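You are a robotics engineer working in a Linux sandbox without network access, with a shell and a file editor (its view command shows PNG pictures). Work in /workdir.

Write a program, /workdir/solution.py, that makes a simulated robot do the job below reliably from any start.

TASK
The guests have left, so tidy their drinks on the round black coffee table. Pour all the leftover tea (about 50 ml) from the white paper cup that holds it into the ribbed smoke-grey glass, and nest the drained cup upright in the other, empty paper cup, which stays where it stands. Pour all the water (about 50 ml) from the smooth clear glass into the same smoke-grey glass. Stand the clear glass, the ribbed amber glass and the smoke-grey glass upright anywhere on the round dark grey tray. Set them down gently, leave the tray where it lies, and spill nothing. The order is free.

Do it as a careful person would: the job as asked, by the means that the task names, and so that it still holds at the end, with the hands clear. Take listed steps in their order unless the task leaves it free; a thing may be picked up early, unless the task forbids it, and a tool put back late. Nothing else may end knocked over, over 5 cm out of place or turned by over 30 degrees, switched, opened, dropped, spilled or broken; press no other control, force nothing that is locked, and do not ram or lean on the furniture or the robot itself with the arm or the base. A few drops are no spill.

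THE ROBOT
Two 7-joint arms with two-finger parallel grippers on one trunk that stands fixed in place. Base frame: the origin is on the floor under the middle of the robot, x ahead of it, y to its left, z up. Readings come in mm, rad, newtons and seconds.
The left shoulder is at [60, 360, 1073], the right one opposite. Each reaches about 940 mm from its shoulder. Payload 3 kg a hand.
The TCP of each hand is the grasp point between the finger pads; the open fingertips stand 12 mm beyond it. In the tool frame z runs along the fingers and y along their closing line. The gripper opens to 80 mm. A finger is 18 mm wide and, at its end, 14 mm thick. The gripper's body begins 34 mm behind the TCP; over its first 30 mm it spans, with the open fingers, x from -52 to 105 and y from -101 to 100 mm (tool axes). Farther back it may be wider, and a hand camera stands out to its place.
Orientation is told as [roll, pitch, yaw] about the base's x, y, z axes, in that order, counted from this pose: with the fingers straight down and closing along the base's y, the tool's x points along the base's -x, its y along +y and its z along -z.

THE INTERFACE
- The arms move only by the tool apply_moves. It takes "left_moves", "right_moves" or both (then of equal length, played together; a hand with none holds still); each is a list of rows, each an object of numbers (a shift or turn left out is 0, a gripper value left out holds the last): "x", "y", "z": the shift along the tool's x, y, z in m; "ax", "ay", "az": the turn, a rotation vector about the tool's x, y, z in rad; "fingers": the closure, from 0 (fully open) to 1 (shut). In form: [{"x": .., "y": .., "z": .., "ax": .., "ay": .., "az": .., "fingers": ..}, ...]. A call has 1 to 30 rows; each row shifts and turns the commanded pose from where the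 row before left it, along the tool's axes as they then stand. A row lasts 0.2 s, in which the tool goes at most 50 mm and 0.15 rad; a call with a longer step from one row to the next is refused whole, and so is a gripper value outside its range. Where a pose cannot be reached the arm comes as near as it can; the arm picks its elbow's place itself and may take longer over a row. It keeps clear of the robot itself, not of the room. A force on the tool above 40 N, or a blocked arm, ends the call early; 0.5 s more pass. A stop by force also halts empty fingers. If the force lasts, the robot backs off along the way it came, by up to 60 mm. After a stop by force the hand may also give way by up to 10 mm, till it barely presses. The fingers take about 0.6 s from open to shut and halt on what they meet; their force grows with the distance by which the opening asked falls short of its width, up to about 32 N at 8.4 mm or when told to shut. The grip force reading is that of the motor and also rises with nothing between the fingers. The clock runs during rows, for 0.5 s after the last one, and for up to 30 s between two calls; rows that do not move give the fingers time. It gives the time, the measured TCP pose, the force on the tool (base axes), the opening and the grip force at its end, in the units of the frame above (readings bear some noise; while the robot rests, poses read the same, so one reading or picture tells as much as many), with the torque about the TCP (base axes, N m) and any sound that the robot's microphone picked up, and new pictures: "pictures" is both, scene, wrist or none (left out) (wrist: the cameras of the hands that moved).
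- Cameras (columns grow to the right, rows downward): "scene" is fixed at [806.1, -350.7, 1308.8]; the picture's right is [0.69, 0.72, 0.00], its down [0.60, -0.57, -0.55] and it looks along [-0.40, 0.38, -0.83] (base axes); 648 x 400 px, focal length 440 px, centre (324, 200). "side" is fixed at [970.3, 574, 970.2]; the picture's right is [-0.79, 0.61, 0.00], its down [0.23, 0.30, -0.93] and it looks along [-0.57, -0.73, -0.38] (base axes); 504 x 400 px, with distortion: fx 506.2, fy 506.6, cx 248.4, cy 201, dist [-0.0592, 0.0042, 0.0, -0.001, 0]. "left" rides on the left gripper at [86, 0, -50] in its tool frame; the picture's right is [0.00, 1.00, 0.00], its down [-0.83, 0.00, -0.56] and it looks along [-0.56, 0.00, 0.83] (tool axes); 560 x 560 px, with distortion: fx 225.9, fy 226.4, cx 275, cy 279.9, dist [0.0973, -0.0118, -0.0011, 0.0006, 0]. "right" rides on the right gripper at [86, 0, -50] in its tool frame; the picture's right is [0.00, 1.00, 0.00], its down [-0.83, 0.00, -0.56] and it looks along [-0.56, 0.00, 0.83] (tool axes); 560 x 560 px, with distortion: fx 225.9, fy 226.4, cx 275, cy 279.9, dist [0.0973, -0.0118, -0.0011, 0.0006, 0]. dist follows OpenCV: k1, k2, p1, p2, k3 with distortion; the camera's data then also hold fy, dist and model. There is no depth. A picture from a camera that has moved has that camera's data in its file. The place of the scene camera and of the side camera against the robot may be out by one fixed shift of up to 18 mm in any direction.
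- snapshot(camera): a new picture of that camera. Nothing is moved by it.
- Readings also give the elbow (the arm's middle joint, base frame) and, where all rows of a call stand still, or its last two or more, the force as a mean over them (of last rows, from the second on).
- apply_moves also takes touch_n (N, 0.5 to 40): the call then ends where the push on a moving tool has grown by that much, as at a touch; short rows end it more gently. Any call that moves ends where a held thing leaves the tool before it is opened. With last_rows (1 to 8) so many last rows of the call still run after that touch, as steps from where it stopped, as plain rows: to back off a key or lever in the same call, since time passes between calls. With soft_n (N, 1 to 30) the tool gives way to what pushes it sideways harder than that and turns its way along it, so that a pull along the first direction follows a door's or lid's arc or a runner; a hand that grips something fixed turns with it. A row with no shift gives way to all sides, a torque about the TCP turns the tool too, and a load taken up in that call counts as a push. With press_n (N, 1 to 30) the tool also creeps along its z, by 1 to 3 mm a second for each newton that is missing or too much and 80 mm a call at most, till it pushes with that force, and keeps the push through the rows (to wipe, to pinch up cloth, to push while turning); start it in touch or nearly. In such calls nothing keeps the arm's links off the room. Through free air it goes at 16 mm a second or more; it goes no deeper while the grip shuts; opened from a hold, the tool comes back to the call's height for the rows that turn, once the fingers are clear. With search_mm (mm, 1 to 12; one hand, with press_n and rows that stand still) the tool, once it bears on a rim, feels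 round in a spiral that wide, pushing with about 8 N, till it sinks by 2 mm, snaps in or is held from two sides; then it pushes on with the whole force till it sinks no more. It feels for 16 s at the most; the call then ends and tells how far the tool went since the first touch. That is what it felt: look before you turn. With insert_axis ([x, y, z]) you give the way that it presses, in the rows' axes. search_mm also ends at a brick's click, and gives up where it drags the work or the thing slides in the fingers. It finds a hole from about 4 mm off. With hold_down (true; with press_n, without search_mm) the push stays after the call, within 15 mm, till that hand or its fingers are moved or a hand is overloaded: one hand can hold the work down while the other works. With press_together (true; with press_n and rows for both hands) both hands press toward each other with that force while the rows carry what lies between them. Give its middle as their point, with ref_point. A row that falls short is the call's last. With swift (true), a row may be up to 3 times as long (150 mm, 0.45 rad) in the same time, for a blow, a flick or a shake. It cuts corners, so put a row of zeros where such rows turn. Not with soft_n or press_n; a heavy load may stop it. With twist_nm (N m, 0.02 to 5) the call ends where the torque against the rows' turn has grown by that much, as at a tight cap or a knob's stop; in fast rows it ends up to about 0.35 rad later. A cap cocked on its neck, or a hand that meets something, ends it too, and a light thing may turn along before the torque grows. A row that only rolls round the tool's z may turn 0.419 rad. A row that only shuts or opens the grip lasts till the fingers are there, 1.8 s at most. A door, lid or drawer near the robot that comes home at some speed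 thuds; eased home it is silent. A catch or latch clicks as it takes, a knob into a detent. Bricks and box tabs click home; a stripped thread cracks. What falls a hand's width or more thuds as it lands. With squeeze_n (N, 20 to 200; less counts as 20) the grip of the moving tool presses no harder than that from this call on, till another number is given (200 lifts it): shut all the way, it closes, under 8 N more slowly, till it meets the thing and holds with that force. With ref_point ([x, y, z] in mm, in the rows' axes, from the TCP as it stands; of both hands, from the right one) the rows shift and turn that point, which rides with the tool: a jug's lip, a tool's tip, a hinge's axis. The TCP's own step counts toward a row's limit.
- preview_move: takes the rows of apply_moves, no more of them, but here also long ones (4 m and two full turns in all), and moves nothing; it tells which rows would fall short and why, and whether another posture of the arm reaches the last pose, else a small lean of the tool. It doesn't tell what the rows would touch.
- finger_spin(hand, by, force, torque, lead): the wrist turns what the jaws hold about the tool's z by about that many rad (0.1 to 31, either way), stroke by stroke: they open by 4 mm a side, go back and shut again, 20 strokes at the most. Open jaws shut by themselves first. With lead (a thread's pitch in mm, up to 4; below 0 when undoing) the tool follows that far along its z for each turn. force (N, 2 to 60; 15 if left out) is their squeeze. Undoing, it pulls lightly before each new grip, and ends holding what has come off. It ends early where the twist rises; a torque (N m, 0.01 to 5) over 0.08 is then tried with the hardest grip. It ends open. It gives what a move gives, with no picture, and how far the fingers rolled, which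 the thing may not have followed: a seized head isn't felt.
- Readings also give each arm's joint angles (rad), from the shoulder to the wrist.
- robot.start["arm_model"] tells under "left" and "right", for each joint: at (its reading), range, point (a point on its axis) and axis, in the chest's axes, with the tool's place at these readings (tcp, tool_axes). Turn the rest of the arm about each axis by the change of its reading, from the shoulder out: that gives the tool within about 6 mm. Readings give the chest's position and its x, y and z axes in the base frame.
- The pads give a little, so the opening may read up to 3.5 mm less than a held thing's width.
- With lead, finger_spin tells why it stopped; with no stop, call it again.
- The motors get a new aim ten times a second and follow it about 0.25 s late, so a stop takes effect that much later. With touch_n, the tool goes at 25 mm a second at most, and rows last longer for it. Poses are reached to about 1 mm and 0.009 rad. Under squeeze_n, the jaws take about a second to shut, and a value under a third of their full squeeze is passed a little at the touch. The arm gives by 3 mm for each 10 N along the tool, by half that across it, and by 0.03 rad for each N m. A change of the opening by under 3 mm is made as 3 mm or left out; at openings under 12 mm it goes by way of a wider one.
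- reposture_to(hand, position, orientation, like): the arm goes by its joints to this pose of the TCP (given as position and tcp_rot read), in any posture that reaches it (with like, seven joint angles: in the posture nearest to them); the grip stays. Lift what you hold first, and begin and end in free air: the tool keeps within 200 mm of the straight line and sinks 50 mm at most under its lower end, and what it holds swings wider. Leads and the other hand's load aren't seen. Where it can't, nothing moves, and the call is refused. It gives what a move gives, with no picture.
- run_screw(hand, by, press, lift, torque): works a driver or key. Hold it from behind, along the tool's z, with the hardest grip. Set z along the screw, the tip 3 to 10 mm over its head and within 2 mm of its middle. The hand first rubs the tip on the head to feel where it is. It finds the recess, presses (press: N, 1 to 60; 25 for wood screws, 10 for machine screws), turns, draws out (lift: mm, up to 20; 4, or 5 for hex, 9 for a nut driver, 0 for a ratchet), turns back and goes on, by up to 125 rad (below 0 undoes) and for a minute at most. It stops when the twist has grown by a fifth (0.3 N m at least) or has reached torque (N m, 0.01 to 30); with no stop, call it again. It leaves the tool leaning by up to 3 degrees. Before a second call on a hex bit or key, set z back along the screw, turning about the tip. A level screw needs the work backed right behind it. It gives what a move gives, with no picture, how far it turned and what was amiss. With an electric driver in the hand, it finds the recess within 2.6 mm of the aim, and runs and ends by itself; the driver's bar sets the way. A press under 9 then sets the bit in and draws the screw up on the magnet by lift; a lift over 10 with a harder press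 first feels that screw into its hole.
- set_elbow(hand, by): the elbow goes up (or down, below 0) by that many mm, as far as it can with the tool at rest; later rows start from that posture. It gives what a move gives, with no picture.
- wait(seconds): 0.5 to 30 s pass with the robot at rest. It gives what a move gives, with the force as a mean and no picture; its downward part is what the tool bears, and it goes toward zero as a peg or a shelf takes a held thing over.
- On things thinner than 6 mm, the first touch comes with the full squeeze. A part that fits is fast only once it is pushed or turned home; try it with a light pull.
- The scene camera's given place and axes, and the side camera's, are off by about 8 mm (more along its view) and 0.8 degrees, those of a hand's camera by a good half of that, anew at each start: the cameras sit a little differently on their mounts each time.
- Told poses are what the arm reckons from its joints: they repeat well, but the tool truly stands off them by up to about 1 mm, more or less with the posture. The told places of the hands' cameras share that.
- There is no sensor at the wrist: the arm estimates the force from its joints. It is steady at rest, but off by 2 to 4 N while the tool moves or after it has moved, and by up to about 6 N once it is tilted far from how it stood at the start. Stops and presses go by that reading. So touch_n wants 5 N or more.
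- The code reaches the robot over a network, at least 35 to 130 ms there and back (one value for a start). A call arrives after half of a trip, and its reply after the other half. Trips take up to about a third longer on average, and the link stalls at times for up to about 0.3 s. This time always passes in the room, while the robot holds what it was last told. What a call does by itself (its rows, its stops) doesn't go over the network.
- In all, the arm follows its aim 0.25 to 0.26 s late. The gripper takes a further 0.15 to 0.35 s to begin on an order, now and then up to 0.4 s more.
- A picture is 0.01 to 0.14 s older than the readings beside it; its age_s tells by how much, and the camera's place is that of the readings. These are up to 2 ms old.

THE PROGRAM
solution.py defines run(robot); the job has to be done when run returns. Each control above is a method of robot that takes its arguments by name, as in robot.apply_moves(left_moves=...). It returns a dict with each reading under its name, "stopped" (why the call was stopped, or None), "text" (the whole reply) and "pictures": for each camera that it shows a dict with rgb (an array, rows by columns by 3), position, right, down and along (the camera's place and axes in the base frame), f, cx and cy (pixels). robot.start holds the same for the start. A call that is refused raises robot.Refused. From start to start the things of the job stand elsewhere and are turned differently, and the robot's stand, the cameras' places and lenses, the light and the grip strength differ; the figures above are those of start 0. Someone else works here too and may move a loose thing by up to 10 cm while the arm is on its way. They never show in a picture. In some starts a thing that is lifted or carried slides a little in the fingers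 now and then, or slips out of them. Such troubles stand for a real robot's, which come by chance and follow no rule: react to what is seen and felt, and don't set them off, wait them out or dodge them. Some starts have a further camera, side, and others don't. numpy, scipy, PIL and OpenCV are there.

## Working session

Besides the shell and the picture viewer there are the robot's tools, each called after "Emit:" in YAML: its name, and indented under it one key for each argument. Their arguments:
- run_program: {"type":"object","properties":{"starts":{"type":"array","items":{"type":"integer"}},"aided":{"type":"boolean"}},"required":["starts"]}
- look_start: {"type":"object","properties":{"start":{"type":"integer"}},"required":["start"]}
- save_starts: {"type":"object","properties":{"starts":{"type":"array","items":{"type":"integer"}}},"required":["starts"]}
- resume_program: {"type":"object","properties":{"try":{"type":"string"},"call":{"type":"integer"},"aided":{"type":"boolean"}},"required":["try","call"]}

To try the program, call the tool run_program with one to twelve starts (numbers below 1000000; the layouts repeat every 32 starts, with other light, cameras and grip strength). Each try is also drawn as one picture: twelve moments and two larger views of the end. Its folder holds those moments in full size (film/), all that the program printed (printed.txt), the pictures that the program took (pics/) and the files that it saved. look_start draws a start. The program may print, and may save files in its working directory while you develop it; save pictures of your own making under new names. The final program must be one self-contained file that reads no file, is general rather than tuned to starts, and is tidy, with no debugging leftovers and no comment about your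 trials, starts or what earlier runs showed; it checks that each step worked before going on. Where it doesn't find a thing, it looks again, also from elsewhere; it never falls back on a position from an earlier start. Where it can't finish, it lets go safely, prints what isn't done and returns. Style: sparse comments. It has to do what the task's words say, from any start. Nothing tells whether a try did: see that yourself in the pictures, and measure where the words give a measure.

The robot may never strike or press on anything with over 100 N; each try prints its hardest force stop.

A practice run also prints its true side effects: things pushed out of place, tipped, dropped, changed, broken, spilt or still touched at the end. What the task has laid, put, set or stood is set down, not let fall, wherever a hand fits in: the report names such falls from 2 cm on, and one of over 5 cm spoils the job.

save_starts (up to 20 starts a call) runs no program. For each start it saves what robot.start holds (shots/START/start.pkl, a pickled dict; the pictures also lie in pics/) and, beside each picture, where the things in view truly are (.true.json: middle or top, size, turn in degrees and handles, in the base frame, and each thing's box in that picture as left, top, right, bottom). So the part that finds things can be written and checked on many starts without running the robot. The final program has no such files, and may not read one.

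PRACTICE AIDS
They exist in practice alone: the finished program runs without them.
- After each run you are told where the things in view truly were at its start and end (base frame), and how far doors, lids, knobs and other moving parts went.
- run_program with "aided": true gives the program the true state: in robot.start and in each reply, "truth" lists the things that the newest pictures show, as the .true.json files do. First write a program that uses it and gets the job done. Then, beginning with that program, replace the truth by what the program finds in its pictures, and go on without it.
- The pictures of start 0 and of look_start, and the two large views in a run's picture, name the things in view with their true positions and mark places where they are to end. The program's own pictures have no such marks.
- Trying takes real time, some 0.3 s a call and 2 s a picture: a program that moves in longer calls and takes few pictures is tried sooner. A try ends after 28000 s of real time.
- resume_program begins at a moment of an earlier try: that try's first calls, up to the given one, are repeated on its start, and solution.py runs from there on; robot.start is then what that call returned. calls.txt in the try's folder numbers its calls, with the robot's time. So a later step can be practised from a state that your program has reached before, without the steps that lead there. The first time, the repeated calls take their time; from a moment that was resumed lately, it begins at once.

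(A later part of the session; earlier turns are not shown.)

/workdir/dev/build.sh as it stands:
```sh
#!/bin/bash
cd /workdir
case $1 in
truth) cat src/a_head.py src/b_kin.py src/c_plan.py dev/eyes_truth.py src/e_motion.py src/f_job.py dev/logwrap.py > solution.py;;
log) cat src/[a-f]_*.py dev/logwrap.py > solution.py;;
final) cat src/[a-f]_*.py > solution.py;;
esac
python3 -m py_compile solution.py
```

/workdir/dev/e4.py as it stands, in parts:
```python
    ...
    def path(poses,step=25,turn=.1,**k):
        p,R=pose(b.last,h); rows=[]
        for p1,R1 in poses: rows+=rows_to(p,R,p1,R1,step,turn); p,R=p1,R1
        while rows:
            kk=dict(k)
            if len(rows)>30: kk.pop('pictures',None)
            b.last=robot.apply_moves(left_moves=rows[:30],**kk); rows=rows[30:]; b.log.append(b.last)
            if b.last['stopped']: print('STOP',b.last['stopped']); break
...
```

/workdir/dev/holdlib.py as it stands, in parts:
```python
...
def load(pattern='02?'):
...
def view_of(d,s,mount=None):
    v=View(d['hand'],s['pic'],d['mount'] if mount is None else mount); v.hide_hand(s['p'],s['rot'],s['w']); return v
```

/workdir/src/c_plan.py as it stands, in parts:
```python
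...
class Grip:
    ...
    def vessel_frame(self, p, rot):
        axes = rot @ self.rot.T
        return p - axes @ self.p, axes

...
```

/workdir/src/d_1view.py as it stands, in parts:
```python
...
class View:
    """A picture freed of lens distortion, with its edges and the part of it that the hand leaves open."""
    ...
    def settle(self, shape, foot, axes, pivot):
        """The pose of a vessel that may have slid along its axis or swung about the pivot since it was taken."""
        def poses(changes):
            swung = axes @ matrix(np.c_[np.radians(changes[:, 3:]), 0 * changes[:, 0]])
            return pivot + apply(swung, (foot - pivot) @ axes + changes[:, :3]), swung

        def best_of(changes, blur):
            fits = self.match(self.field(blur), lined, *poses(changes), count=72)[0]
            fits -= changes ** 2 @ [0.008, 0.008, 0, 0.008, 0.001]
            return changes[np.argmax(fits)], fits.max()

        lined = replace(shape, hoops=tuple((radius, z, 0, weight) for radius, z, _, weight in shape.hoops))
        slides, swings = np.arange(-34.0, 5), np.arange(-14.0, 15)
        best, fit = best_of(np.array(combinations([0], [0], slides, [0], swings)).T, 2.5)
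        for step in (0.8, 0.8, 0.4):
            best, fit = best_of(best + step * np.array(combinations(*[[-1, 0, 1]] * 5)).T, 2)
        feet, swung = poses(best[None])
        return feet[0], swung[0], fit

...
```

```bash
cd /workdir; cat dev/trace.py; grep -n "" runs/030_start197/calls.txt | sed -n 92,125p | cut -c1-170; ls runs/030_start197/pics | tail -30
```

```text
import pickle, sys, numpy as np
L=pickle.load(open(f'/workdir/runs/{sys.argv[1]}/log.pkl','rb')); a,b=int(sys.argv[2]),int(sys.argv[3]); key=sys.argv[4] if len(sys.argv)>4 else 'zzz'
for i,(n,k,r) in enumerate(L):
    if not a<=i<=b: continue
    h=k.get('hand') or next((x[:-6] for x in k if x.endswith('_moves')),None)
    s='%d %s'%(i,n[:5])
    if n=='snapshot': s+=' '+k['camera']
    if 'time' in r and h: s+=' %s t%.1f %s F%s w%.1f g%.1f %s%s'%(h[0],r['time'],r[h+'_position'],r[h+'_contact_force'],r[h+'_gripper_width'],r[h+'_grasp_force'],'STOP ' if r['stopped'] else '',r.get('heard',''))
    print(s,[([int(v) for v in t['centre']],t['tilt']) for t in r.get('truth',[]) if key in t['name']])
92:92 163.6 s apply_moves
93:93 163.7 s snapshot
94:94 165.0 s apply_moves
95:95 165.2 s snapshot
96:96 168.1 s apply_moves
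97:97 169.3 s apply_moves
98:98 170.8 s apply_moves
99:99 170.9 s snapshot
100:100 172.3 s apply_moves
101:101 174.4 s apply_moves
102:102 175.5 s apply_moves
103:103 176.7 s apply_moves
104:104 178.4 s apply_moves
105:105 179.4 s apply_moves
106:106 182.2 s reposture_to
107:107 182.4 s snapshot
108:108 184.6 s reposture_to
109:109 184.8 s snapshot
110:110 187.1 s reposture_to
111:111 187.2 s snapshot
112:112 189.4 s reposture_to
113:113 189.5 s snapshot
114:114 196.5 s reposture_to
115:115 196.7 s preview_move
116:116 196.8 s snapshot
117:117 198.7 s apply_moves
118:118 198.8 s snapshot
119:119 200.2 s apply_moves
120:120 200.5 s snapshot
121:121 203.4 s apply_moves
122:122 204.7 s apply_moves
123:123 206.1 s apply_moves
124:124 206.2 s snapshot
125:125 209.1 s apply_moves
122_left.json
122_left.png
131_left.json
131_left.png
133_left.json
133_left.png
135_left.json
135_left.png
137_left.json
137_left.png
141_left.json
141_left.png
143_left.json
143_left.png
145_left.json
145_left.png
149_left.json
149_left.png
152_left.json
152_left.png
157_left.json
157_left.png
161_left.json
161_left.png
163_left.json
163_left.png
165_left.json
165_left.png
167_left.json
167_left.png
```

```bash
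cd /workdir; python3 dev/trace.py 030_start197 94 106; python3 - <<'E'
import pickle,cv2,numpy as np
L=pickle.load(open('/workdir/runs/030_start197/log.pkl','rb'))
ims=[L[i][2]['pictures']['left']['rgb'] for i in (95,99)]
cv2.imwrite('/workdir/dev/v197.png',np.hstack(ims)[...,::-1])
for i in (100,101,102,103): print(i,L[i][2]['stopped'])
E
```

```text
94 apply l t165.0 [654.5, 141.1, 574.9] F[-0.2, 0.2, 1.0] w29.7 g0.2  []
95 snaps left []
96 apply l t168.1 [654.6, 141.1, 528.2] F[0.9, -0.4, 2.7] w29.7 g0.0  []
97 apply l t169.3 [654.2, 141.2, 527.9] F[0.0, 0.2, 2.1] w3.1 g22.3  []
98 apply l t170.8 [654.0, 141.4, 577.2] F[1.7, -1.1, -2.8] w2.9 g22.1  []
99 snaps left []
100 apply l t172.3 [655.5, 141.0, 577.5] F[1.5, -0.7, -1.8] w3.1 g21.5  []
101 apply l t174.4 [655.5, 140.7, 568.1] F[0.2, -0.8, -1.6] w3.1 g22.3 STOP  []
102 apply l t175.5 [655.4, 140.7, 568.0] F[0.7, -0.8, -1.6] w3.1 g21.7 STOP  []
103 apply l t176.7 [655.5, 140.7, 568.1] F[0.3, -0.7, 0.9] w24.1 g0.0  []
104 apply l t178.4 [655.2, 140.1, 653.0] F[1.5, -0.4, 0.0] w24.1 g0.1  []
105 apply l t179.4 [654.7, 141.0, 688.9] F[1.0, 0.0, 0.9] w24.1 g0.1  []
106 repos l t182.2 [553.5, 9.1, 798.7] F[1.3, 1.9, -0.4] w24.1 g0.1  []
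100 None
101 stopped in row 8 (left hand): the force on the tool changed by as much as was asked; the commanded pose now lies on the row's line, as far along as the tool got
102 stopped in row 2 (left hand): the force on the tool changed by as much as was asked; the commanded pose now lies on the row's line, as far along as the tool got
103 None
```

View /workdir/dev/v197.png

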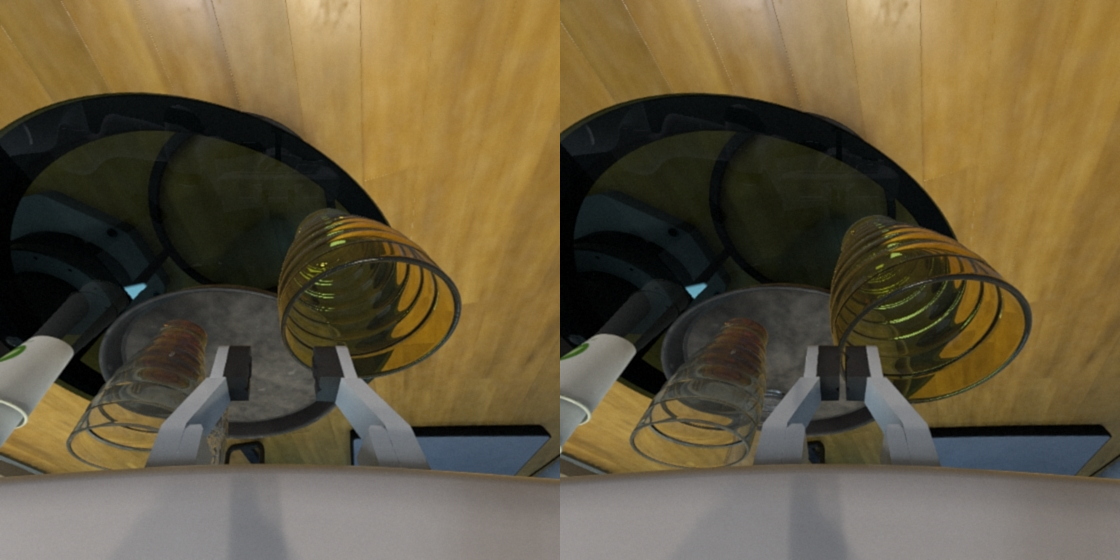

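```bash
cd /workdir; ls -la dev | head -60; cat dev/harvest.py; cat dev/replay.py
```

```text
total 5768
drwxr-xr-x  2 agent agent    4096 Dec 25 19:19 .
drwxr-xr-x 12 agent agent    4096 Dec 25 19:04 ..
-rw-r--r--  1 agent agent  775851 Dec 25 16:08 acc.pkl
-rw-r--r--  1 agent agent    1562 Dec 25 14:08 base.py
-rwxr-xr-x  1 agent agent     301 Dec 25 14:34 build.sh
-rw-r--r--  1 agent agent    1001 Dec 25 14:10 camlib.py
-rw-r--r--  1 agent agent    2201 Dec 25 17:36 collect.py
-rw-r--r--  1 agent agent     603 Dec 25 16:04 data.py
-rw-r--r--  1 agent agent    1030 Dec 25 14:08 e1.py
-rw-r--r--  1 agent agent    3101 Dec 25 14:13 e2.py
-rw-r--r--  1 agent agent     643 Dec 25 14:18 e3.py
-rw-r--r--  1 agent agent    2940 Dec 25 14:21 e4.py
-rw-r--r--  1 agent agent     765 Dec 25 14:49 e5.py
-rw-r--r--  1 agent agent    1316 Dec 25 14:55 e6.py
-rw-r--r--  1 agent agent    1756 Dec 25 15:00 e7.py
-rw-r--r--  1 agent agent     547 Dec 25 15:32 e8.py
-rw-r--r--  1 agent agent    1645 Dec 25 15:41 e9.py
-rw-r--r--  1 agent agent    1190 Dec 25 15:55 eyes_truth.py
-rw-r--r--  1 agent agent    1706 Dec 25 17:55 h1.py
-rw-r--r--  1 agent agent    1322 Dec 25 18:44 h10.py
-rw-r--r--  1 agent agent     486 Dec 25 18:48 h11.py
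-rw-r--r--  1 agent agent    1368 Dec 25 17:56 h2.py
-rw-r--r--  1 agent agent    1144 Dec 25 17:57 h3.py
-rw-r--r--  1 agent agent     878 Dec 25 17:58 h4.py
-rw-r--r--  1 agent agent    1044 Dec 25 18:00 h5.py
-rw-r--r--  1 agent agent    1292 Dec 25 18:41 h6.py
-rw-r--r--  1 agent agent    1300 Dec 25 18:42 h7.py
-rw-r--r--  1 agent agent     797 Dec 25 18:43 h8.py
-rw-r--r--  1 agent agent    2023 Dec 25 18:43 h9.py
-rw-r--r--  1 agent agent    1601 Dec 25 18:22 harvest.py
-rw-r--r--  1 agent agent     976 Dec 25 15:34 hold.py
-rw-r--r--  1 agent agent    1098 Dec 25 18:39 holdlib.py
-rw-r--r--  1 agent agent    1294 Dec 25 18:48 inject.py
-rw-r--r--  1 agent agent     896 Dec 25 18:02 inject2.py
-rw-r--r--  1 agent agent     883 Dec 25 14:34 jtest.py
-rw-r--r--  1 agent agent    1366 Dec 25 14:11 kin0.py
-rw-r--r--  1 agent agent    1195 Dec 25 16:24 lib.py
-rw-r--r--  1 agent agent    1677 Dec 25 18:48 logwrap.py
-rw-r--r--  1 agent agent 1545224 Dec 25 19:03 m.png
-rw-r--r--  1 agent agent 2241124 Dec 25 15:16 m2.png
-rw-r--r--  1 agent agent     557 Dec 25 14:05 mont.py
-rw-r--r--  1 agent agent    3135 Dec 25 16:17 mounts.pkl
-rw-r--r--  1 agent agent     388 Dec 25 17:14 o1.txt
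-rw-r--r--  1 agent agent     300 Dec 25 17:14 o2.txt
-rw-r--r--  1 agent agent     942 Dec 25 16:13 p1.py
-rw-r--r--  1 agent agent     900 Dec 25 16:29 p10.py
-rw-r--r--  1 agent agent    1343 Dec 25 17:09 p11.py
-rw-r--r--  1 agent agent    1816 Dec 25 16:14 p2.py
-rw-r--r--  1 agent agent     544 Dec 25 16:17 p3.py
-rw-r--r--  1 agent agent    1232 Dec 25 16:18 p4.py
-rw-r--r--  1 agent agent     758 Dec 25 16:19 p5.py
-rw-r--r--  1 agent agent    1433 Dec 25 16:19 p6.py
-rw-r--r--  1 agent agent     940 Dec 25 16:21 p7.py
-rw-r--r--  1 agent agent     946 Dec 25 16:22 p8.py
-rw-r--r--  1 agent agent     748 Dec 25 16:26 p9.py
-rw-r--r--  1 agent agent    1490 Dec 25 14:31 ptest.py
-rw-r--r--  1 agent agent    3596 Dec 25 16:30 rep.py
-rw-r--r--  1 agent agent    1421 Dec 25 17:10 replay.py
-rw-r--r--  1 agent agent  202887 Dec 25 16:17 rows.pkl
# replay logs with the code they were made with and keep every look at a held thing
import sys,pickle,glob,numpy as np,io,contextlib,os
class Diverged(BaseException): pass
class Fake:
    class Refused(Exception): pass
    def __init__(s,L): s.L=L; s.start=L[0][2]; s.i=0
    def __getattr__(s,name):
        def call(**k):
            s.i+=1
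            if s.i>=len(s.L) or s.L[s.i][0]!=name: raise Diverged(f'{s.i} {name}')
            return s.L[s.i][2]
        return call
for run in sys.argv[1:]:
    import types; m=types.ModuleType('sol'); sys.modules['sol']=m; G=m.__dict__
    exec(compile(open(f'/workdir/runs/{run}/solution.py').read(),'sol','exec'),G)
    R=Fake(pickle.load(open(f'/workdir/runs/{run}/log.pkl','rb'))); out=[]; old=G['Job'].look
    def look(s,hand,wanted=None):
        if s.held:
            r=R.L[R.i+1][2]; p,rot=s.body.pose(hand); h=s.held; H=G['SHAPES'][h.name].height
            f0,a0=h.taken.vessel_frame(p,rot); mid=f0+a0[:,2]*H/2
            truth=r.get('truth') or [dict(name='cup '+h.name,centre=mid,tilt=np.degrees(np.arccos(a0[2,2])))]
            out.append(dict(name=h.name,hand=hand,grip=(h.taken.p,h.taken.rot),d=0,mount=s.eyes.mounts[G['HANDS'].index(hand)].copy(),
                shots=[dict(pic=r['pictures'][hand],truth=truth,p=p,rot=rot,w=s.body.width(hand))]))
        return old(s,hand,wanted)
    G['Job'].look=look
    try:
        with contextlib.redirect_stdout(io.StringIO()): G['_run'](R)
    except Diverged as e: print('diverged',e,end=' ')
    pickle.dump(out,open(f'/workdir/runs/{run}/hold.pkl','wb')); print(run,len(out),flush=True)
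# run the present Job against the logged replies, to see whether it would have made the same calls
import sys, pickle, glob, time
for f in sorted(glob.glob('/workdir/src/[a-f]_*.py')): exec(compile(open(f).read(),f,'exec'))
class Diverged(BaseException): pass
class Fake:
    class Refused(Exception): pass
    def __init__(s,L): s.L=L; s.start=L[0][2]; s.i=0
    def __getattr__(s,name):
        def call(**k):
            s.i+=1
            if s.i>=len(s.L) or s.L[s.i][0]!=name: raise Diverged(f'{s.i} {name} vs {s.L[s.i][0] if s.i<len(s.L) else None}')
            r=s.L[s.i][2]
            if name=='apply_moves':
                h=next(x for x in k if x.endswith('_moves'))
                if h not in s.L[s.i][1]: raise Diverged(f'{s.i} other hand')
            return r
        return call
F={}
_f=Eyes.follow
def follow(s,view,name,wanted):
    old=s.things[name]; n=len(s.stays); ok=_f(s,view,name,wanted)
    if len(s.stays)>n: print('   moved',s.body.robot.i,name,wanted,round(flat_distance(old,s.things[name]),1))
    if wanted: F.setdefault(SHAPES[name],[]).append(view.pinpoint(SHAPES[name],s.things[name],6)[1]/SHAPES[name].least_fit)
    return ok
Eyes.follow=follow
for r in sys.argv[1:]:
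    R=Fake(pickle.load(open(f'/workdir/runs/{r}/log.pkl','rb'))); print(r,end=' ')
    try: run(R)
    except Diverged as e: print('diverged',e)
for k,v in F.items(): print(k.height,len(v),np.sort(v)[:6].round(2))
```

```bash
cd /workdir; cat dev/holdlib.py dev/h10.py dev/h11.py; ls runs/*/hold.pkl | wc -l; ls runs/*/hold.pkl | tr '\n' ' '; cat dev/inject.py; (python3 dev/harvest.py 030_start197 030_start188 030_start190 030_start189 030_start191 030_start192 & python3 dev/harvest.py 029_start179 029_start180 029_start182 029_start187 030_start193 030_start195; wait)
```

```text
import sys, pickle, glob, time
for f in sorted(glob.glob('/workdir/src/[a-f]_*.py')): exec(compile(open(f).read(),f,'exec'))
def load(pattern='02?'):
    out=[]
    for f in sorted(glob.glob(f'/workdir/runs/{pattern}_*/hold.pkl')):
        for j,d in enumerate(pickle.load(open(f,'rb'))):
            d['id']=f.split('/')[-2][9:]+'.%d'%j; d['shape']=SHAPES[d['name']]; d['grip']=Grip(*d['grip']); H=d['shape'].height
            for k,s in enumerate(d['shots']):
                f0,a0=d['grip'].vessel_frame(s['p'],s['rot']); mid=f0+a0[:,2]*H/2
                key={'tea':'cup'}.get(d['name'][:3],d['name'].split()[0])
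                c=[t for t in s['truth'] if key in t['name']]
                s['off']=None
                if c and s['w']>1:
                    t=min(c,key=lambda t:np.linalg.norm(np.array(t['centre'])-mid))
                    s['off']=(np.array(t['centre'])-mid)@a0; s['tilt']=t['tilt']
            out.append(d)
    return out
def view_of(d,s,mount=None):
    v=View(d['hand'],s['pic'],d['mount'] if mount is None else mount); v.hide_hand(s['p'],s['rot'],s['w']); return v
import sys; sys.path.insert(0,'/workdir/dev')
from holdlib import *
rim=RIBBED.hoops[:1]
V={'old':RIBBED,'new .6':replace(RIBBED,hoops=rim+tuple((r,z,.6,.3) for r,z in((46,106),(46.2,91),(44.8,76),(42,61)))),
   'new 0':replace(RIBBED,hoops=rim+tuple((r,z,0,.3) for r,z in((46,106),(46.2,91),(44.8,76),(42,61)))),
   'in .6':replace(RIBBED,hoops=rim+tuple((r,z,.6,.3) for r,z in((44.5,106),(44.7,91),(43.3,76),(40.5,61))))}
R={k:[] for k in V}
for f in sorted(glob.glob('/workdir/runs/02[458]_*/log.pkl')):
    L=pickle.load(open(f,'rb')); H=pickle.load(open(f.replace('log','hold'),'rb')) if glob.glob(f.replace('log','hold')) else None
    if not H: continue
    hand,mount=H[0]['hand'],H[0]['mount']
    for n,k,r in L[1:22]:
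        if n=='snapshot' and k['camera']==hand:
            v=View(hand,r['pictures'][hand],mount); v.open[440:]=0
            for t in r['truth']:
                if 'smoked' in t['name'] or 'amber' in t['name']:
                    foot=np.array(t['centre'])-61*UP
                    for name,sh in V.items():
                        p,fit,sight=v.pinpoint(sh,foot,12)
                        if sight>.5: R[name].append((fit,flat_distance(p,foot)))
for k,r in R.items():
    r=np.array(r); print(k,len(r),np.percentile(r[:,0],[2,10,50]).round(2),np.percentile(r[:,1],[50,90,98]).round(1))
import sys; sys.path.insert(0,'/workdir/dev')
from holdlib import *
r=[]
for d in load():
    if d['shape'] is not RIBBED: continue
    for s in d['shots']:
        if s['off'] is None: continue
        foot,axes,fit=view_of(d,s).settle(RIBBED,*d['grip'].vessel_frame(s['p'],s['rot']),s['p'])
        r.append((-s['off'][2],((s['p']-foot)@axes)[2]-d['grip'].p[2],fit))
r=np.array(r); print('true<12, top est',np.sort(r[r[:,0]<12,1])[-8:].round()); print(r[r[:,0]>17].round(2).tolist())
39
runs/022_start100/hold.pkl runs/022_start101/hold.pkl runs/022_start102/hold.pkl runs/022_start121/hold.pkl runs/023_start128/hold.pkl runs/023_start129/hold.pkl runs/023_start130/hold.pkl runs/023_start131/hold.pkl runs/023_start135/hold.pkl runs/023_start136/hold.pkl runs/023_start137/hold.pkl runs/023_start138/hold.pkl runs/023_start139/hold.pkl runs/023_start140/hold.pkl runs/023_start141/hold.pkl runs/023_start142/hold.pkl runs/024_start0/hold.pkl runs/024_start10/hold.pkl runs/024_start13/hold.pkl runs/024_start22/hold.pkl runs/025_start10/hold.pkl runs/025_start15/hold.pkl runs/025_start27/hold.pkl runs/026_start0/hold.pkl runs/026_start1/hold.pkl runs/026_start11/hold.pkl runs/026_start2/hold.pkl runs/026_start3/hold.pkl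 runs/026_start4/hold.pkl runs/026_start5/hold.pkl runs/026_start7/hold.pkl runs/026_start8/hold.pkl runs/026_start9/hold.pkl runs/028_start12/hold.pkl runs/028_start16/hold.pkl runs/028_start18/hold.pkl runs/029_start179/hold.pkl runs/029_start180/hold.pkl runs/029_start182/hold.pkl 
_t2,_handle,_pour,_put,_carry=Job.take,Job.handle,Job.pour,Job.put,Job.carry
done=set()
def once(k):
    if k in done: return False
    done.add(k); print('INJECT',k); return True
def shove(s,name,d):
    # believe the thing elsewhere, at a free place
    for a in np.arange(0,6.3,.3):
        f=s.things[name]+d*spokes(np.array(a))
        if name=='tray' and flat_distance(f,s.eyes.table)<50 or name!='tray' and room_at(f[None],name,s.things)[0]>5 and flat_distance(f,s.eyes.table)<250 and abs(flat_distance(f,s.things['tray'])-157)>35: break
    s.eyes.expect(name,f)
def handle(s,name):
    if name=='smoked glass' and once('tray'): shove(s,'tray',70)
    if name=='amber glass' and once('target'): shove(s,name,45)
    if name=='tea cup' and once('receiver'): shove(s,'smoked glass',80)
    return _handle(s,name)
def put(s,plan,**k):
    if plan.name=='tea cup' and once('empty'):
        shove(s,'empty cup',50); s.planned=dict(s.things); p=s.onward(s.start_in_hand(),s.things).best(1)
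        if len(p): plan=p
    return _put(s,plan,**k)
cnt=[0]
def carry(s,path,**k):
    if s.held.name=='clear glass' and k.get('spin')==0.05 and cnt[0]<3:
        cnt[0]+=1; print('INJECT stop'); raise Setback('injected')
    return _carry(s,path,**k)
Job.handle,Job.put,Job.carry=handle,put,carry
029_start179 14
030_start197 15
029_start180 14
030_start188 14
029_start182 14
030_start190 15
030_start189 14
029_start187 15
030_start191 15
030_start193 15
030_start192 14
030_start195 14
```

```bash
cd /workdir; cat > dev/h12.py <<'E'
import sys; sys.path.insert(0,'/workdir/dev')
from holdlib import *
import inspect,textwrap
src=open('/workdir/src/d_1view.py').read()
G=dict(globals()); exec(src.replace('np.arange(-34.0, 5)','np.arange(-46.0, 5)'),G)
wide=G['View'].settle
D=load('0[23]?'); half=int(sys.argv[1]); n=0
for d in D[half::2]:
    for s in d['shots']:
        if s['w']<1: continue
        v=view_of(d,s); res=[]
        for f in (View.settle,wide):
            foot,axes,fit=f(v,d['shape'],*d['grip'].vessel_frame(s['p'],s['rot']),s['p'])
            res.append((((s['p']-foot)@axes)[2]-d['grip'].p[2],fit))
        n+=1
        if abs(res[0][0]-res[1][0])>1.5 or res[0][0]>19: print(d['id'],d['name'],'true',None if s['off'] is None else round(-s['off'][2]),np.round(res,2).tolist(),flush=True)
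print(n)
E
(python3 dev/h12.py 0 & python3 dev/h12.py 1; wait)
```

```text
0.1 smoked glass true 20 [[19.4, 0.61], [19.4, 0.61]]
0.1 smoked glass true 20 [[20.4, 0.63], [20.4, 0.63]]
1.0 smoked glass true 22 [[21.4, 0.56], [21.4, 0.56]]
0.9 amber glass true 22 [[23.2, 0.62], [23.2, 0.62]]
0.9 amber glass true 22 [[22.4, 0.65], [22.4, 0.65]]
1.7 clear glass true 19 [[19.0, 0.72], [19.0, 0.72]]
2.10 amber glass true 21 [[20.8, 0.49], [20.8, 0.49]]
2.10 amber glass true 22 [[21.2, 0.48], [21.2, 0.48]]
3.7 clear glass true 20 [[19.4, 0.85], [19.4, 0.85]]
5.7 clear glass true 30 [[26.0, 0.46], [26.0, 0.46]]
5.7 clear glass true 30 [[31.0, 0.56], [31.0, 0.56]]
4.6 clear glass true 20 [[19.2, 0.81], [19.2, 0.81]]
4.6 clear glass true 20 [[20.8, 0.83], [20.8, 0.83]]
9.1 smoked glass true 21 [[19.6, 0.54], [19.6, 0.54]]
9.1 smoked glass true 20 [[20.0, 0.48], [20.0, 0.48]]
8.10 amber glass true 19 [[19.0, 0.52], [19.0, 0.52]]
12.9 clear glass true 20 [[19.8, 0.76], [19.8, 0.76]]
12.0 smoked glass true 21 [[21.2, 0.6], [21.2, 0.6]]
16.13 amber glass true 23 [[21.6, 0.62], [21.6, 0.62]]
18.0 smoked glass true 23 [[22.6, 0.56], [22.6, 0.56]]
197.12 amber glass true 0 [[27.4, 0.51], [27.4, 0.51]]
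491
486
```

```bash
cd /workdir; dev/build.sh final; tail -12 solution.py; grep -n "open(\|pickle\|truth\|import " solution.py; md5sum solution.py
```

```text
                print(f"{name}: {setback}")
                self.recover()
                checked = True


def run(robot):
    job = Job(robot)
    job.do()
    left = [step for name in ORDER for step in job.undone(name)]
    print("Not done: " + "; ".join(left) if left else "All done.")
    if job.held:
        print(f"The {job.held.name} is still in the {job.held.hand} hand: there was no safe place for it.")
5:from dataclasses import dataclass, field, replace
7:import cv2
8:import numpy as np
9:from scipy import ndimage
10:from scipy.optimize import least_squares
11:from scipy.spatial.transform import Rotation
fe95f479d6651cdc1eede4067387aed0  solution.py
```

Emit:
run_program:
  starts: [200,201,202,203,204,205,206,207,208,209,210,211]

```text
start 200: the program ran to its end; ended at 214 s after 117 calls; force stops 0; side effects: none; picture: runs/031_start200/film.png
truly, at the start (base frame, mm): used paper cup middle [477.0, 99.0, 464.0], turned 135.0 degrees; used smoked glass middle [589.0, 40.0, 486.0], turned 135.0 degrees; used paper cup middle [391.0, 54.0, 464.0], turned 135.0 degrees; used clear glass middle [670.0, -34.0, 484.0], turned 135.0 degrees; round tray middle [463.0, -171.0, 437.0], turned 135.0 degrees; used amber glass middle [698.0, -162.0, 486.0], turned 135.0 degrees
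truly, at the end (base frame, mm): used paper cup middle [391.0, 54.0, 493.0], turned 59.0 degrees; used smoked glass middle [499.0, -84.0, 490.0], turned 165.0 degrees; used paper cup middle [390.0, 54.0, 464.0], turned 135.0 degrees; used clear glass middle [529.0, -234.0, 488.0], turned -33.0 degrees; round tray middle [463.0, -171.0, 437.0], turned 135.0 degrees; used amber glass middle [372.0, -173.0, 490.0], turned 45.0 degrees
All done.

start 201: the program ran to its end; ended at 210 s after 115 calls; force stops 0; side effects: none; picture: runs/031_start201/film.png
truly, at the start (base frame, mm): used paper cup middle [370.0, 232.0, 464.0], turned -180.0 degrees; used smoked glass middle [487.0, 280.0, 486.0], turned -77.0 degrees; used paper cup middle [340.0, 140.0, 464.0], turned -180.0 degrees; used clear glass middle [600.0, 275.0, 484.0], turned -180.0 degrees; round tray middle [550.0, 32.0, 437.0], turned -180.0 degrees; used amber glass middle [710.0, 204.0, 486.0], turned -180.0 degrees
truly, at the end (base frame, mm): used paper cup middle [339.0, 139.0, 493.0], turned -125.0 degrees; used smoked glass middle [486.0, 97.0, 490.0], turned -121.0 degrees; used paper cup middle [339.0, 139.0, 464.0], turned 180.0 degrees; used clear glass middle [484.0, -34.0, 488.0], turned -79.0 degrees; round tray middle [550.0, 32.0, 437.0], turned -180.0 degrees; used amber glass middle [635.0, 64.0, 490.0], turned 148.0 degrees
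All done.

start 202: the program ran to its end; ended at 257 s after 127 calls; force stops 0; side effects: none; picture: runs/031_start202/film.png
truly, at the start (base frame, mm): used paper cup middle [691.0, -107.0, 464.0], turned 0.0 degrees; used smoked glass middle [571.0, -144.0, 486.0], turned 0.0 degrees; used paper cup middle [721.0, -15.0, 464.0], turned 0.0 degrees; used clear glass middle [461.0, -150.0, 484.0], turned 0.0 degrees; round tray middle [511.0, 93.0, 437.0], turned 0.0 degrees; used amber glass middle [351.0, -79.0, 486.0], turned 0.0 degrees
truly, at the end (base frame, mm): used paper cup middle [721.0, -16.0, 493.0], turned -3.0 degrees; used smoked glass middle [425.0, 56.0, 490.0], turned -61.0 degrees; used paper cup middle [721.0, -15.0, 464.0], turned -1.0 degrees; used clear glass middle [595.0, 127.0, 488.0], turned 102.0 degrees; round tray middle [511.0, 93.0, 437.0], turned 0.0 degrees; used amber glass middle [545.0, 8.0, 490.0], turned 30.0 degrees
All done.

start 203: the program ran to its end; ended at 220 s after 117 calls; force stops 0; side effects: none; picture: runs/031_start203/film.png
truly, at the start (base frame, mm): used paper cup middle [420.0, 138.0, 464.0], turned 180.0 degrees; used smoked glass middle [540.0, 175.0, 486.0], turned 180.0 degrees; used paper cup middle [390.0, 45.0, 464.0], turned 180.0 degrees; used clear glass middle [654.0, 164.0, 484.0], turned 85.0 degrees; round tray middle [600.0, -62.0, 437.0], turned 180.0 degrees; used amber glass middle [760.0, 110.0, 486.0], turned 180.0 degrees
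truly, at the end (base frame, mm): used paper cup middle [392.0, 45.0, 494.0], turned -96.0 degrees; used smoked glass middle [515.0, -26.0, 490.0], turned 135.0 degrees; used paper cup middle [392.0, 45.0, 464.0], turned 179.0 degrees; used clear glass middle [636.0, 23.0, 488.0], turned -6.0 degrees; round tray middle [600.0, -62.0, 437.0], turned 180.0 degrees; used amber glass middle [564.0, -149.0, 490.0], turned 88.0 degrees
All done.

start 204: the program ran to its end; ended at 243 s after 130 calls; force stops 0; side effects: none; picture: runs/031_start204/film.png
truly, at the start (base frame, mm): used paper cup middle [382.0, 57.0, 464.0], turned 180.0 degrees; used smoked glass middle [502.0, 94.0, 486.0], turned 180.0 degrees; used paper cup middle [352.0, -36.0, 464.0], turned 180.0 degrees; used clear glass middle [612.0, 99.0, 484.0], turned 180.0 degrees; round tray middle [562.0, -143.0, 437.0], turned 180.0 degrees; used amber glass middle [722.0, 29.0, 486.0], turned 180.0 degrees
truly, at the end (base frame, mm): used paper cup middle [351.0, -36.0, 493.0], turned 109.0 degrees; used smoked glass middle [498.0, -77.0, 490.0], turned 137.0 degrees; used paper cup middle [351.0, -36.0, 464.0], turned -180.0 degrees; used clear glass middle [525.0, -228.0, 488.0], turned -19.0 degrees; round tray middle [562.0, -143.0, 437.0], turned 180.0 degrees; used amber glass middle [629.0, -79.0, 490.0], turned 151.0 degrees
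All done.

start 205: the program ran to its end; ended at 222 s after 115 calls; force stops 0; side effects: none; picture: runs/031_start205/film.png
truly, at the start (base frame, mm): used paper cup middle [420.0, 216.0, 464.0], turned 180.0 degrees; used smoked glass middle [540.0, 253.0, 486.0], turned 180.0 degrees; used paper cup middle [390.0, 123.0, 464.0], turned 180.0 degrees; used clear glass middle [650.0, 258.0, 484.0], turned 180.0 degrees; round tray middle [600.0, 16.0, 437.0], turned 180.0 degrees; used amber glass middle [760.0, 188.0, 486.0], turned 180.0 degrees
truly, at the end (base frame, mm): used paper cup middle [389.0, 124.0, 493.0], turned -126.0 degrees; used smoked glass middle [535.0, 83.0, 490.0], turned 150.0 degrees; used paper cup middle [389.0, 124.0, 464.0], turned 180.0 degrees; used clear glass middle [535.0, -50.0, 488.0], turned -90.0 degrees; round tray middle [600.0, 16.0, 437.0], turned 180.0 degrees; used amber glass middle [685.0, 49.0, 490.0], turned 149.0 degrees
All done.

start 206: the program ran to its end; ended at 245 s after 125 calls; force stops 0; side effects: none; picture: runs/031_start206/film.png
truly, at the start (base frame, mm): used paper cup middle [371.0, 107.0, 464.0], turned -180.0 degrees; used smoked glass middle [491.0, 144.0, 486.0], turned -180.0 degrees; used paper cup middle [341.0, 15.0, 464.0], turned -180.0 degrees; used clear glass middle [605.0, 132.0, 484.0], turned 105.0 degrees; round tray middle [551.0, -93.0, 437.0], turned -180.0 degrees; used amber glass middle [711.0, 79.0, 486.0], turned -180.0 degrees
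truly, at the end (base frame, mm): used paper cup middle [342.0, 15.0, 493.0], turned 124.0 degrees; used smoked glass middle [486.0, -29.0, 490.0], turned 135.0 degrees; used paper cup middle [342.0, 15.0, 464.0], turned -179.0 degrees; used clear glass middle [516.0, -179.0, 488.0], turned -96.0 degrees; round tray middle [551.0, -93.0, 437.0], turned 180.0 degrees; used amber glass middle [616.0, -31.0, 490.0], turned 149.0 degrees
All done.

start 207: the program ran to its end; ended at 224 s after 117 calls; force stops 0; side effects: none; picture: runs/031_start207/film.png
truly, at the start (base frame, mm): used paper cup middle [395.0, -130.0, 464.0], turned -90.0 degrees; used smoked glass middle [358.0, -10.0, 486.0], turned -90.0 degrees; used paper cup middle [487.0, -160.0, 464.0], turned -90.0 degrees; used clear glass middle [352.0, 100.0, 484.0], turned -90.0 degrees; round tray middle [595.0, 50.0, 437.0], turned -90.0 degrees; used amber glass middle [423.0, 210.0, 486.0], turned -90.0 degrees
truly, at the end (base frame, mm): used paper cup middle [488.0, -160.0, 494.0], turned -101.0 degrees; used smoked glass middle [507.0, 85.0, 490.0], turned -46.0 degrees; used paper cup middle [488.0, -160.0, 464.0], turned -91.0 degrees; used clear glass middle [630.0, 136.0, 488.0], turned 112.0 degrees; round tray middle [595.0, 50.0, 437.0], turned -90.0 degrees; used amber glass middle [560.0, -34.0, 490.0], turned 151.0 degrees
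All done.

start 208: the program ran to its end; ended at 214 s after 115 calls; force stops 0; side effects: none; picture: runs/031_start208/film.png
truly, at the start (base frame, mm): used paper cup middle [370.0, 212.0, 464.0], turned 180.0 degrees; used smoked glass middle [490.0, 249.0, 486.0], turned 180.0 degrees; used paper cup middle [340.0, 119.0, 464.0], turned 180.0 degrees; used clear glass middle [600.0, 254.0, 484.0], turned 180.0 degrees; round tray middle [550.0, 12.0, 437.0], turned 180.0 degrees; used amber glass middle [710.0, 184.0, 486.0], turned 180.0 degrees
truly, at the end (base frame, mm): used paper cup middle [339.0, 119.0, 493.0], turned -125.0 degrees; used smoked glass middle [485.0, 78.0, 490.0], turned 132.0 degrees; used paper cup middle [339.0, 120.0, 464.0], turned -178.0 degrees; used clear glass middle [485.0, -54.0, 488.0], turned -80.0 degrees; round tray middle [550.0, 12.0, 437.0], turned 180.0 degrees; used amber glass middle [635.0, 44.0, 490.0], turned 148.0 degrees
All done.

start 209: the program ran to its end; ended at 217 s after 116 calls; force stops 0; side effects: none; picture: runs/031_start209/film.png
truly, at the start (base frame, mm): used paper cup middle [420.0, 242.0, 464.0], turned -180.0 degrees; used smoked glass middle [520.0, 274.0, 486.0], turned -95.0 degrees; used paper cup middle [390.0, 150.0, 464.0], turned -180.0 degrees; used clear glass middle [650.0, 285.0, 484.0], turned -180.0 degrees; round tray middle [600.0, 42.0, 437.0], turned -180.0 degrees; used amber glass middle [760.0, 214.0, 486.0], turned -180.0 degrees
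truly, at the end (base frame, mm): used paper cup middle [389.0, 151.0, 494.0], turned -138.0 degrees; used smoked glass middle [566.0, 127.0, 490.0], turned -127.0 degrees; used paper cup middle [389.0, 151.0, 464.0], turned 180.0 degrees; used clear glass middle [534.0, -25.0, 488.0], turned -74.0 degrees; round tray middle [600.0, 42.0, 437.0], turned -180.0 degrees; used amber glass middle [686.0, 4.0, 490.0], turned 178.0 degrees
All done.

start 210: the program ran to its end; ended at 243 s after 125 calls; force stops 0; side effects: none; picture: runs/031_start210/film.png
truly, at the start (base frame, mm): used paper cup middle [369.0, 57.0, 464.0], turned -180.0 degrees; used smoked glass middle [489.0, 94.0, 486.0], turned -180.0 degrees; used paper cup middle [339.0, -35.0, 464.0], turned -180.0 degrees; used clear glass middle [596.0, 83.0, 484.0], turned -97.0 degrees; round tray middle [549.0, -143.0, 437.0], turned -180.0 degrees; used amber glass middle [709.0, 29.0, 486.0], turned -180.0 degrees
truly, at the end (base frame, mm): used paper cup middle [340.0, -35.0, 493.0], turned 97.0 degrees; used smoked glass middle [464.0, -109.0, 490.0], turned 134.0 degrees; used paper cup middle [340.0, -35.0, 464.0], turned -179.0 degrees; used clear glass middle [548.0, -236.0, 488.0], turned 12.0 degrees; round tray middle [549.0, -143.0, 437.0], turned 180.0 degrees; used amber glass middle [614.0, -81.0, 490.0], turned 179.0 degrees
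All done.

start 211: the program ran to its end; ended at 219 s after 117 calls; force stops 0; side effects: none; picture: runs/031_start211/film.png
truly, at the start (base frame, mm): used paper cup middle [370.0, 197.0, 464.0], turned -180.0 degrees; used smoked glass middle [490.0, 234.0, 486.0], turned -180.0 degrees; used paper cup middle [340.0, 105.0, 464.0], turned -180.0 degrees; used clear glass middle [600.0, 240.0, 484.0], turned -180.0 degrees; round tray middle [550.0, -3.0, 437.0], turned -180.0 degrees; used amber glass middle [710.0, 169.0, 486.0], turned -180.0 degrees
truly, at the end (base frame, mm): used paper cup middle [342.0, 103.0, 495.0], turned -143.0 degrees; used smoked glass middle [466.0, 33.0, 490.0], turned 136.0 degrees; used paper cup middle [342.0, 103.0, 464.0], turned 179.0 degrees; used clear glass middle [614.0, 63.0, 488.0], turned -141.0 degrees; round tray middle [550.0, -3.0, 437.0], turned -180.0 degrees; used amber glass middle [587.0, -88.0, 490.0], turned 178.0 degrees
All done.
```

View /workdir/runs/031_start211/film.png

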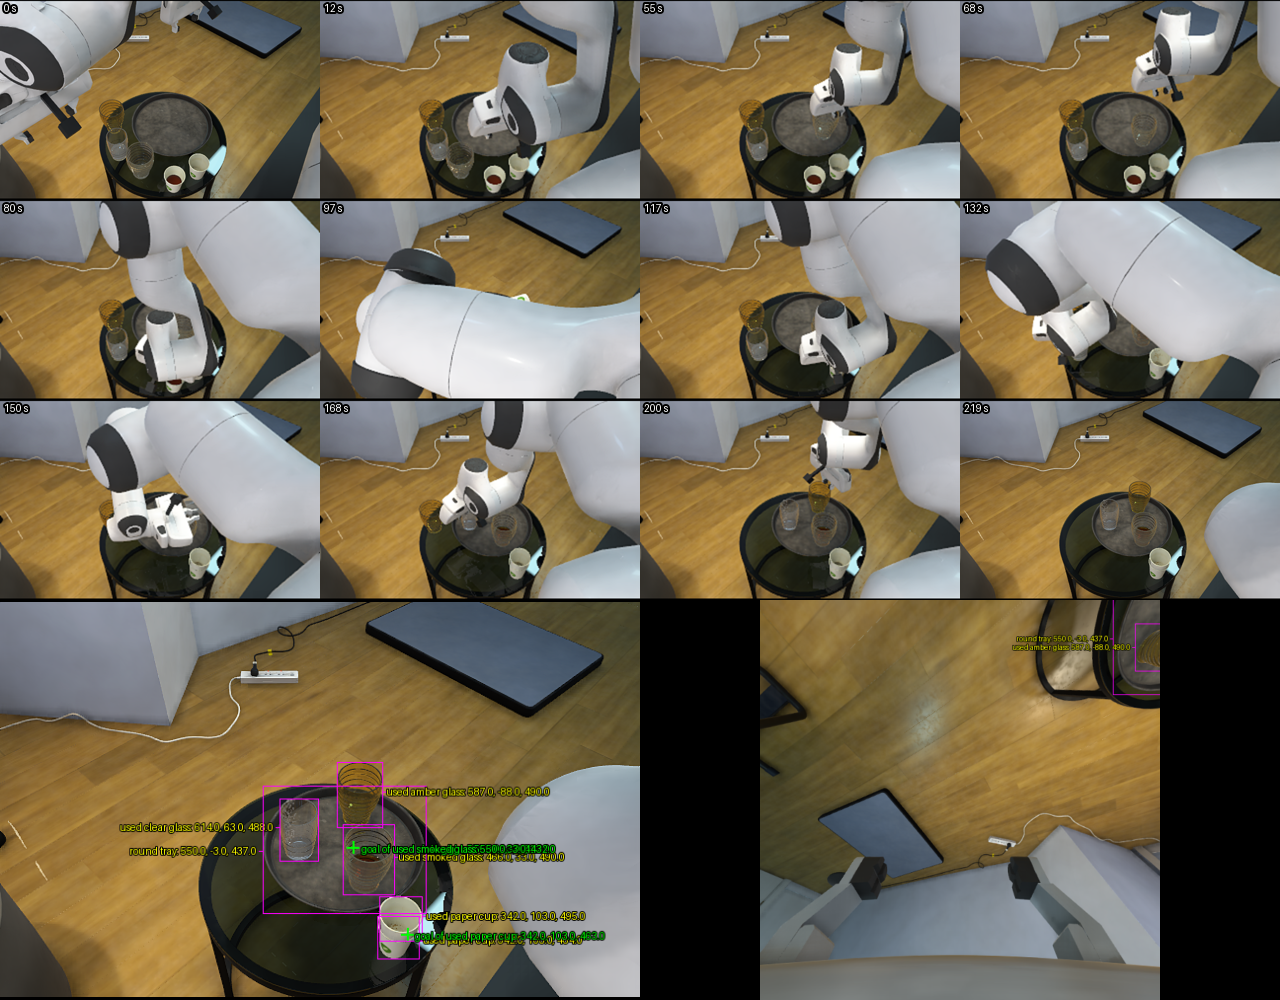

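```bash
cd /workdir; ls runs/031_start211 runs/031_start211/film; ls runs/031_start211/pics | grep png | tr '\n' ' '
```

```text
runs/031_start211:
calls.txt
film
film.png
pics
printed.txt
solution.py

runs/031_start211/film:
00_0s.png
01_12s.png
02_55s.png
03_68s.png
04_80s.png
05_97s.png
06_117s.png
07_132s.png
08_150s.png
09_168s.png
10_200s.png
11_219s.png
000_left.png 000_right.png 000_scene.png 000_side.png 004_left.png 006_left.png 009_left.png 011_left.png 015_left.png 017_left.png 019_left.png 024_left.png 027_left.png 033_left.png 038_left.png 040_left.png 043_left.png 048_left.png 051_left.png 056_left.png 061_left.png 065_left.png 071_left.png 076_left.png 078_left.png 080_left.png 085_left.png 088_left.png 093_left.png 098_left.png 100_left.png 106_left.png 110_left.png 113_left.png 115_left.png 119_left.png 122_left.png 124_left.png 130_left.png 133_left.png 135_left.png 137_left.png 140_left.png 
```

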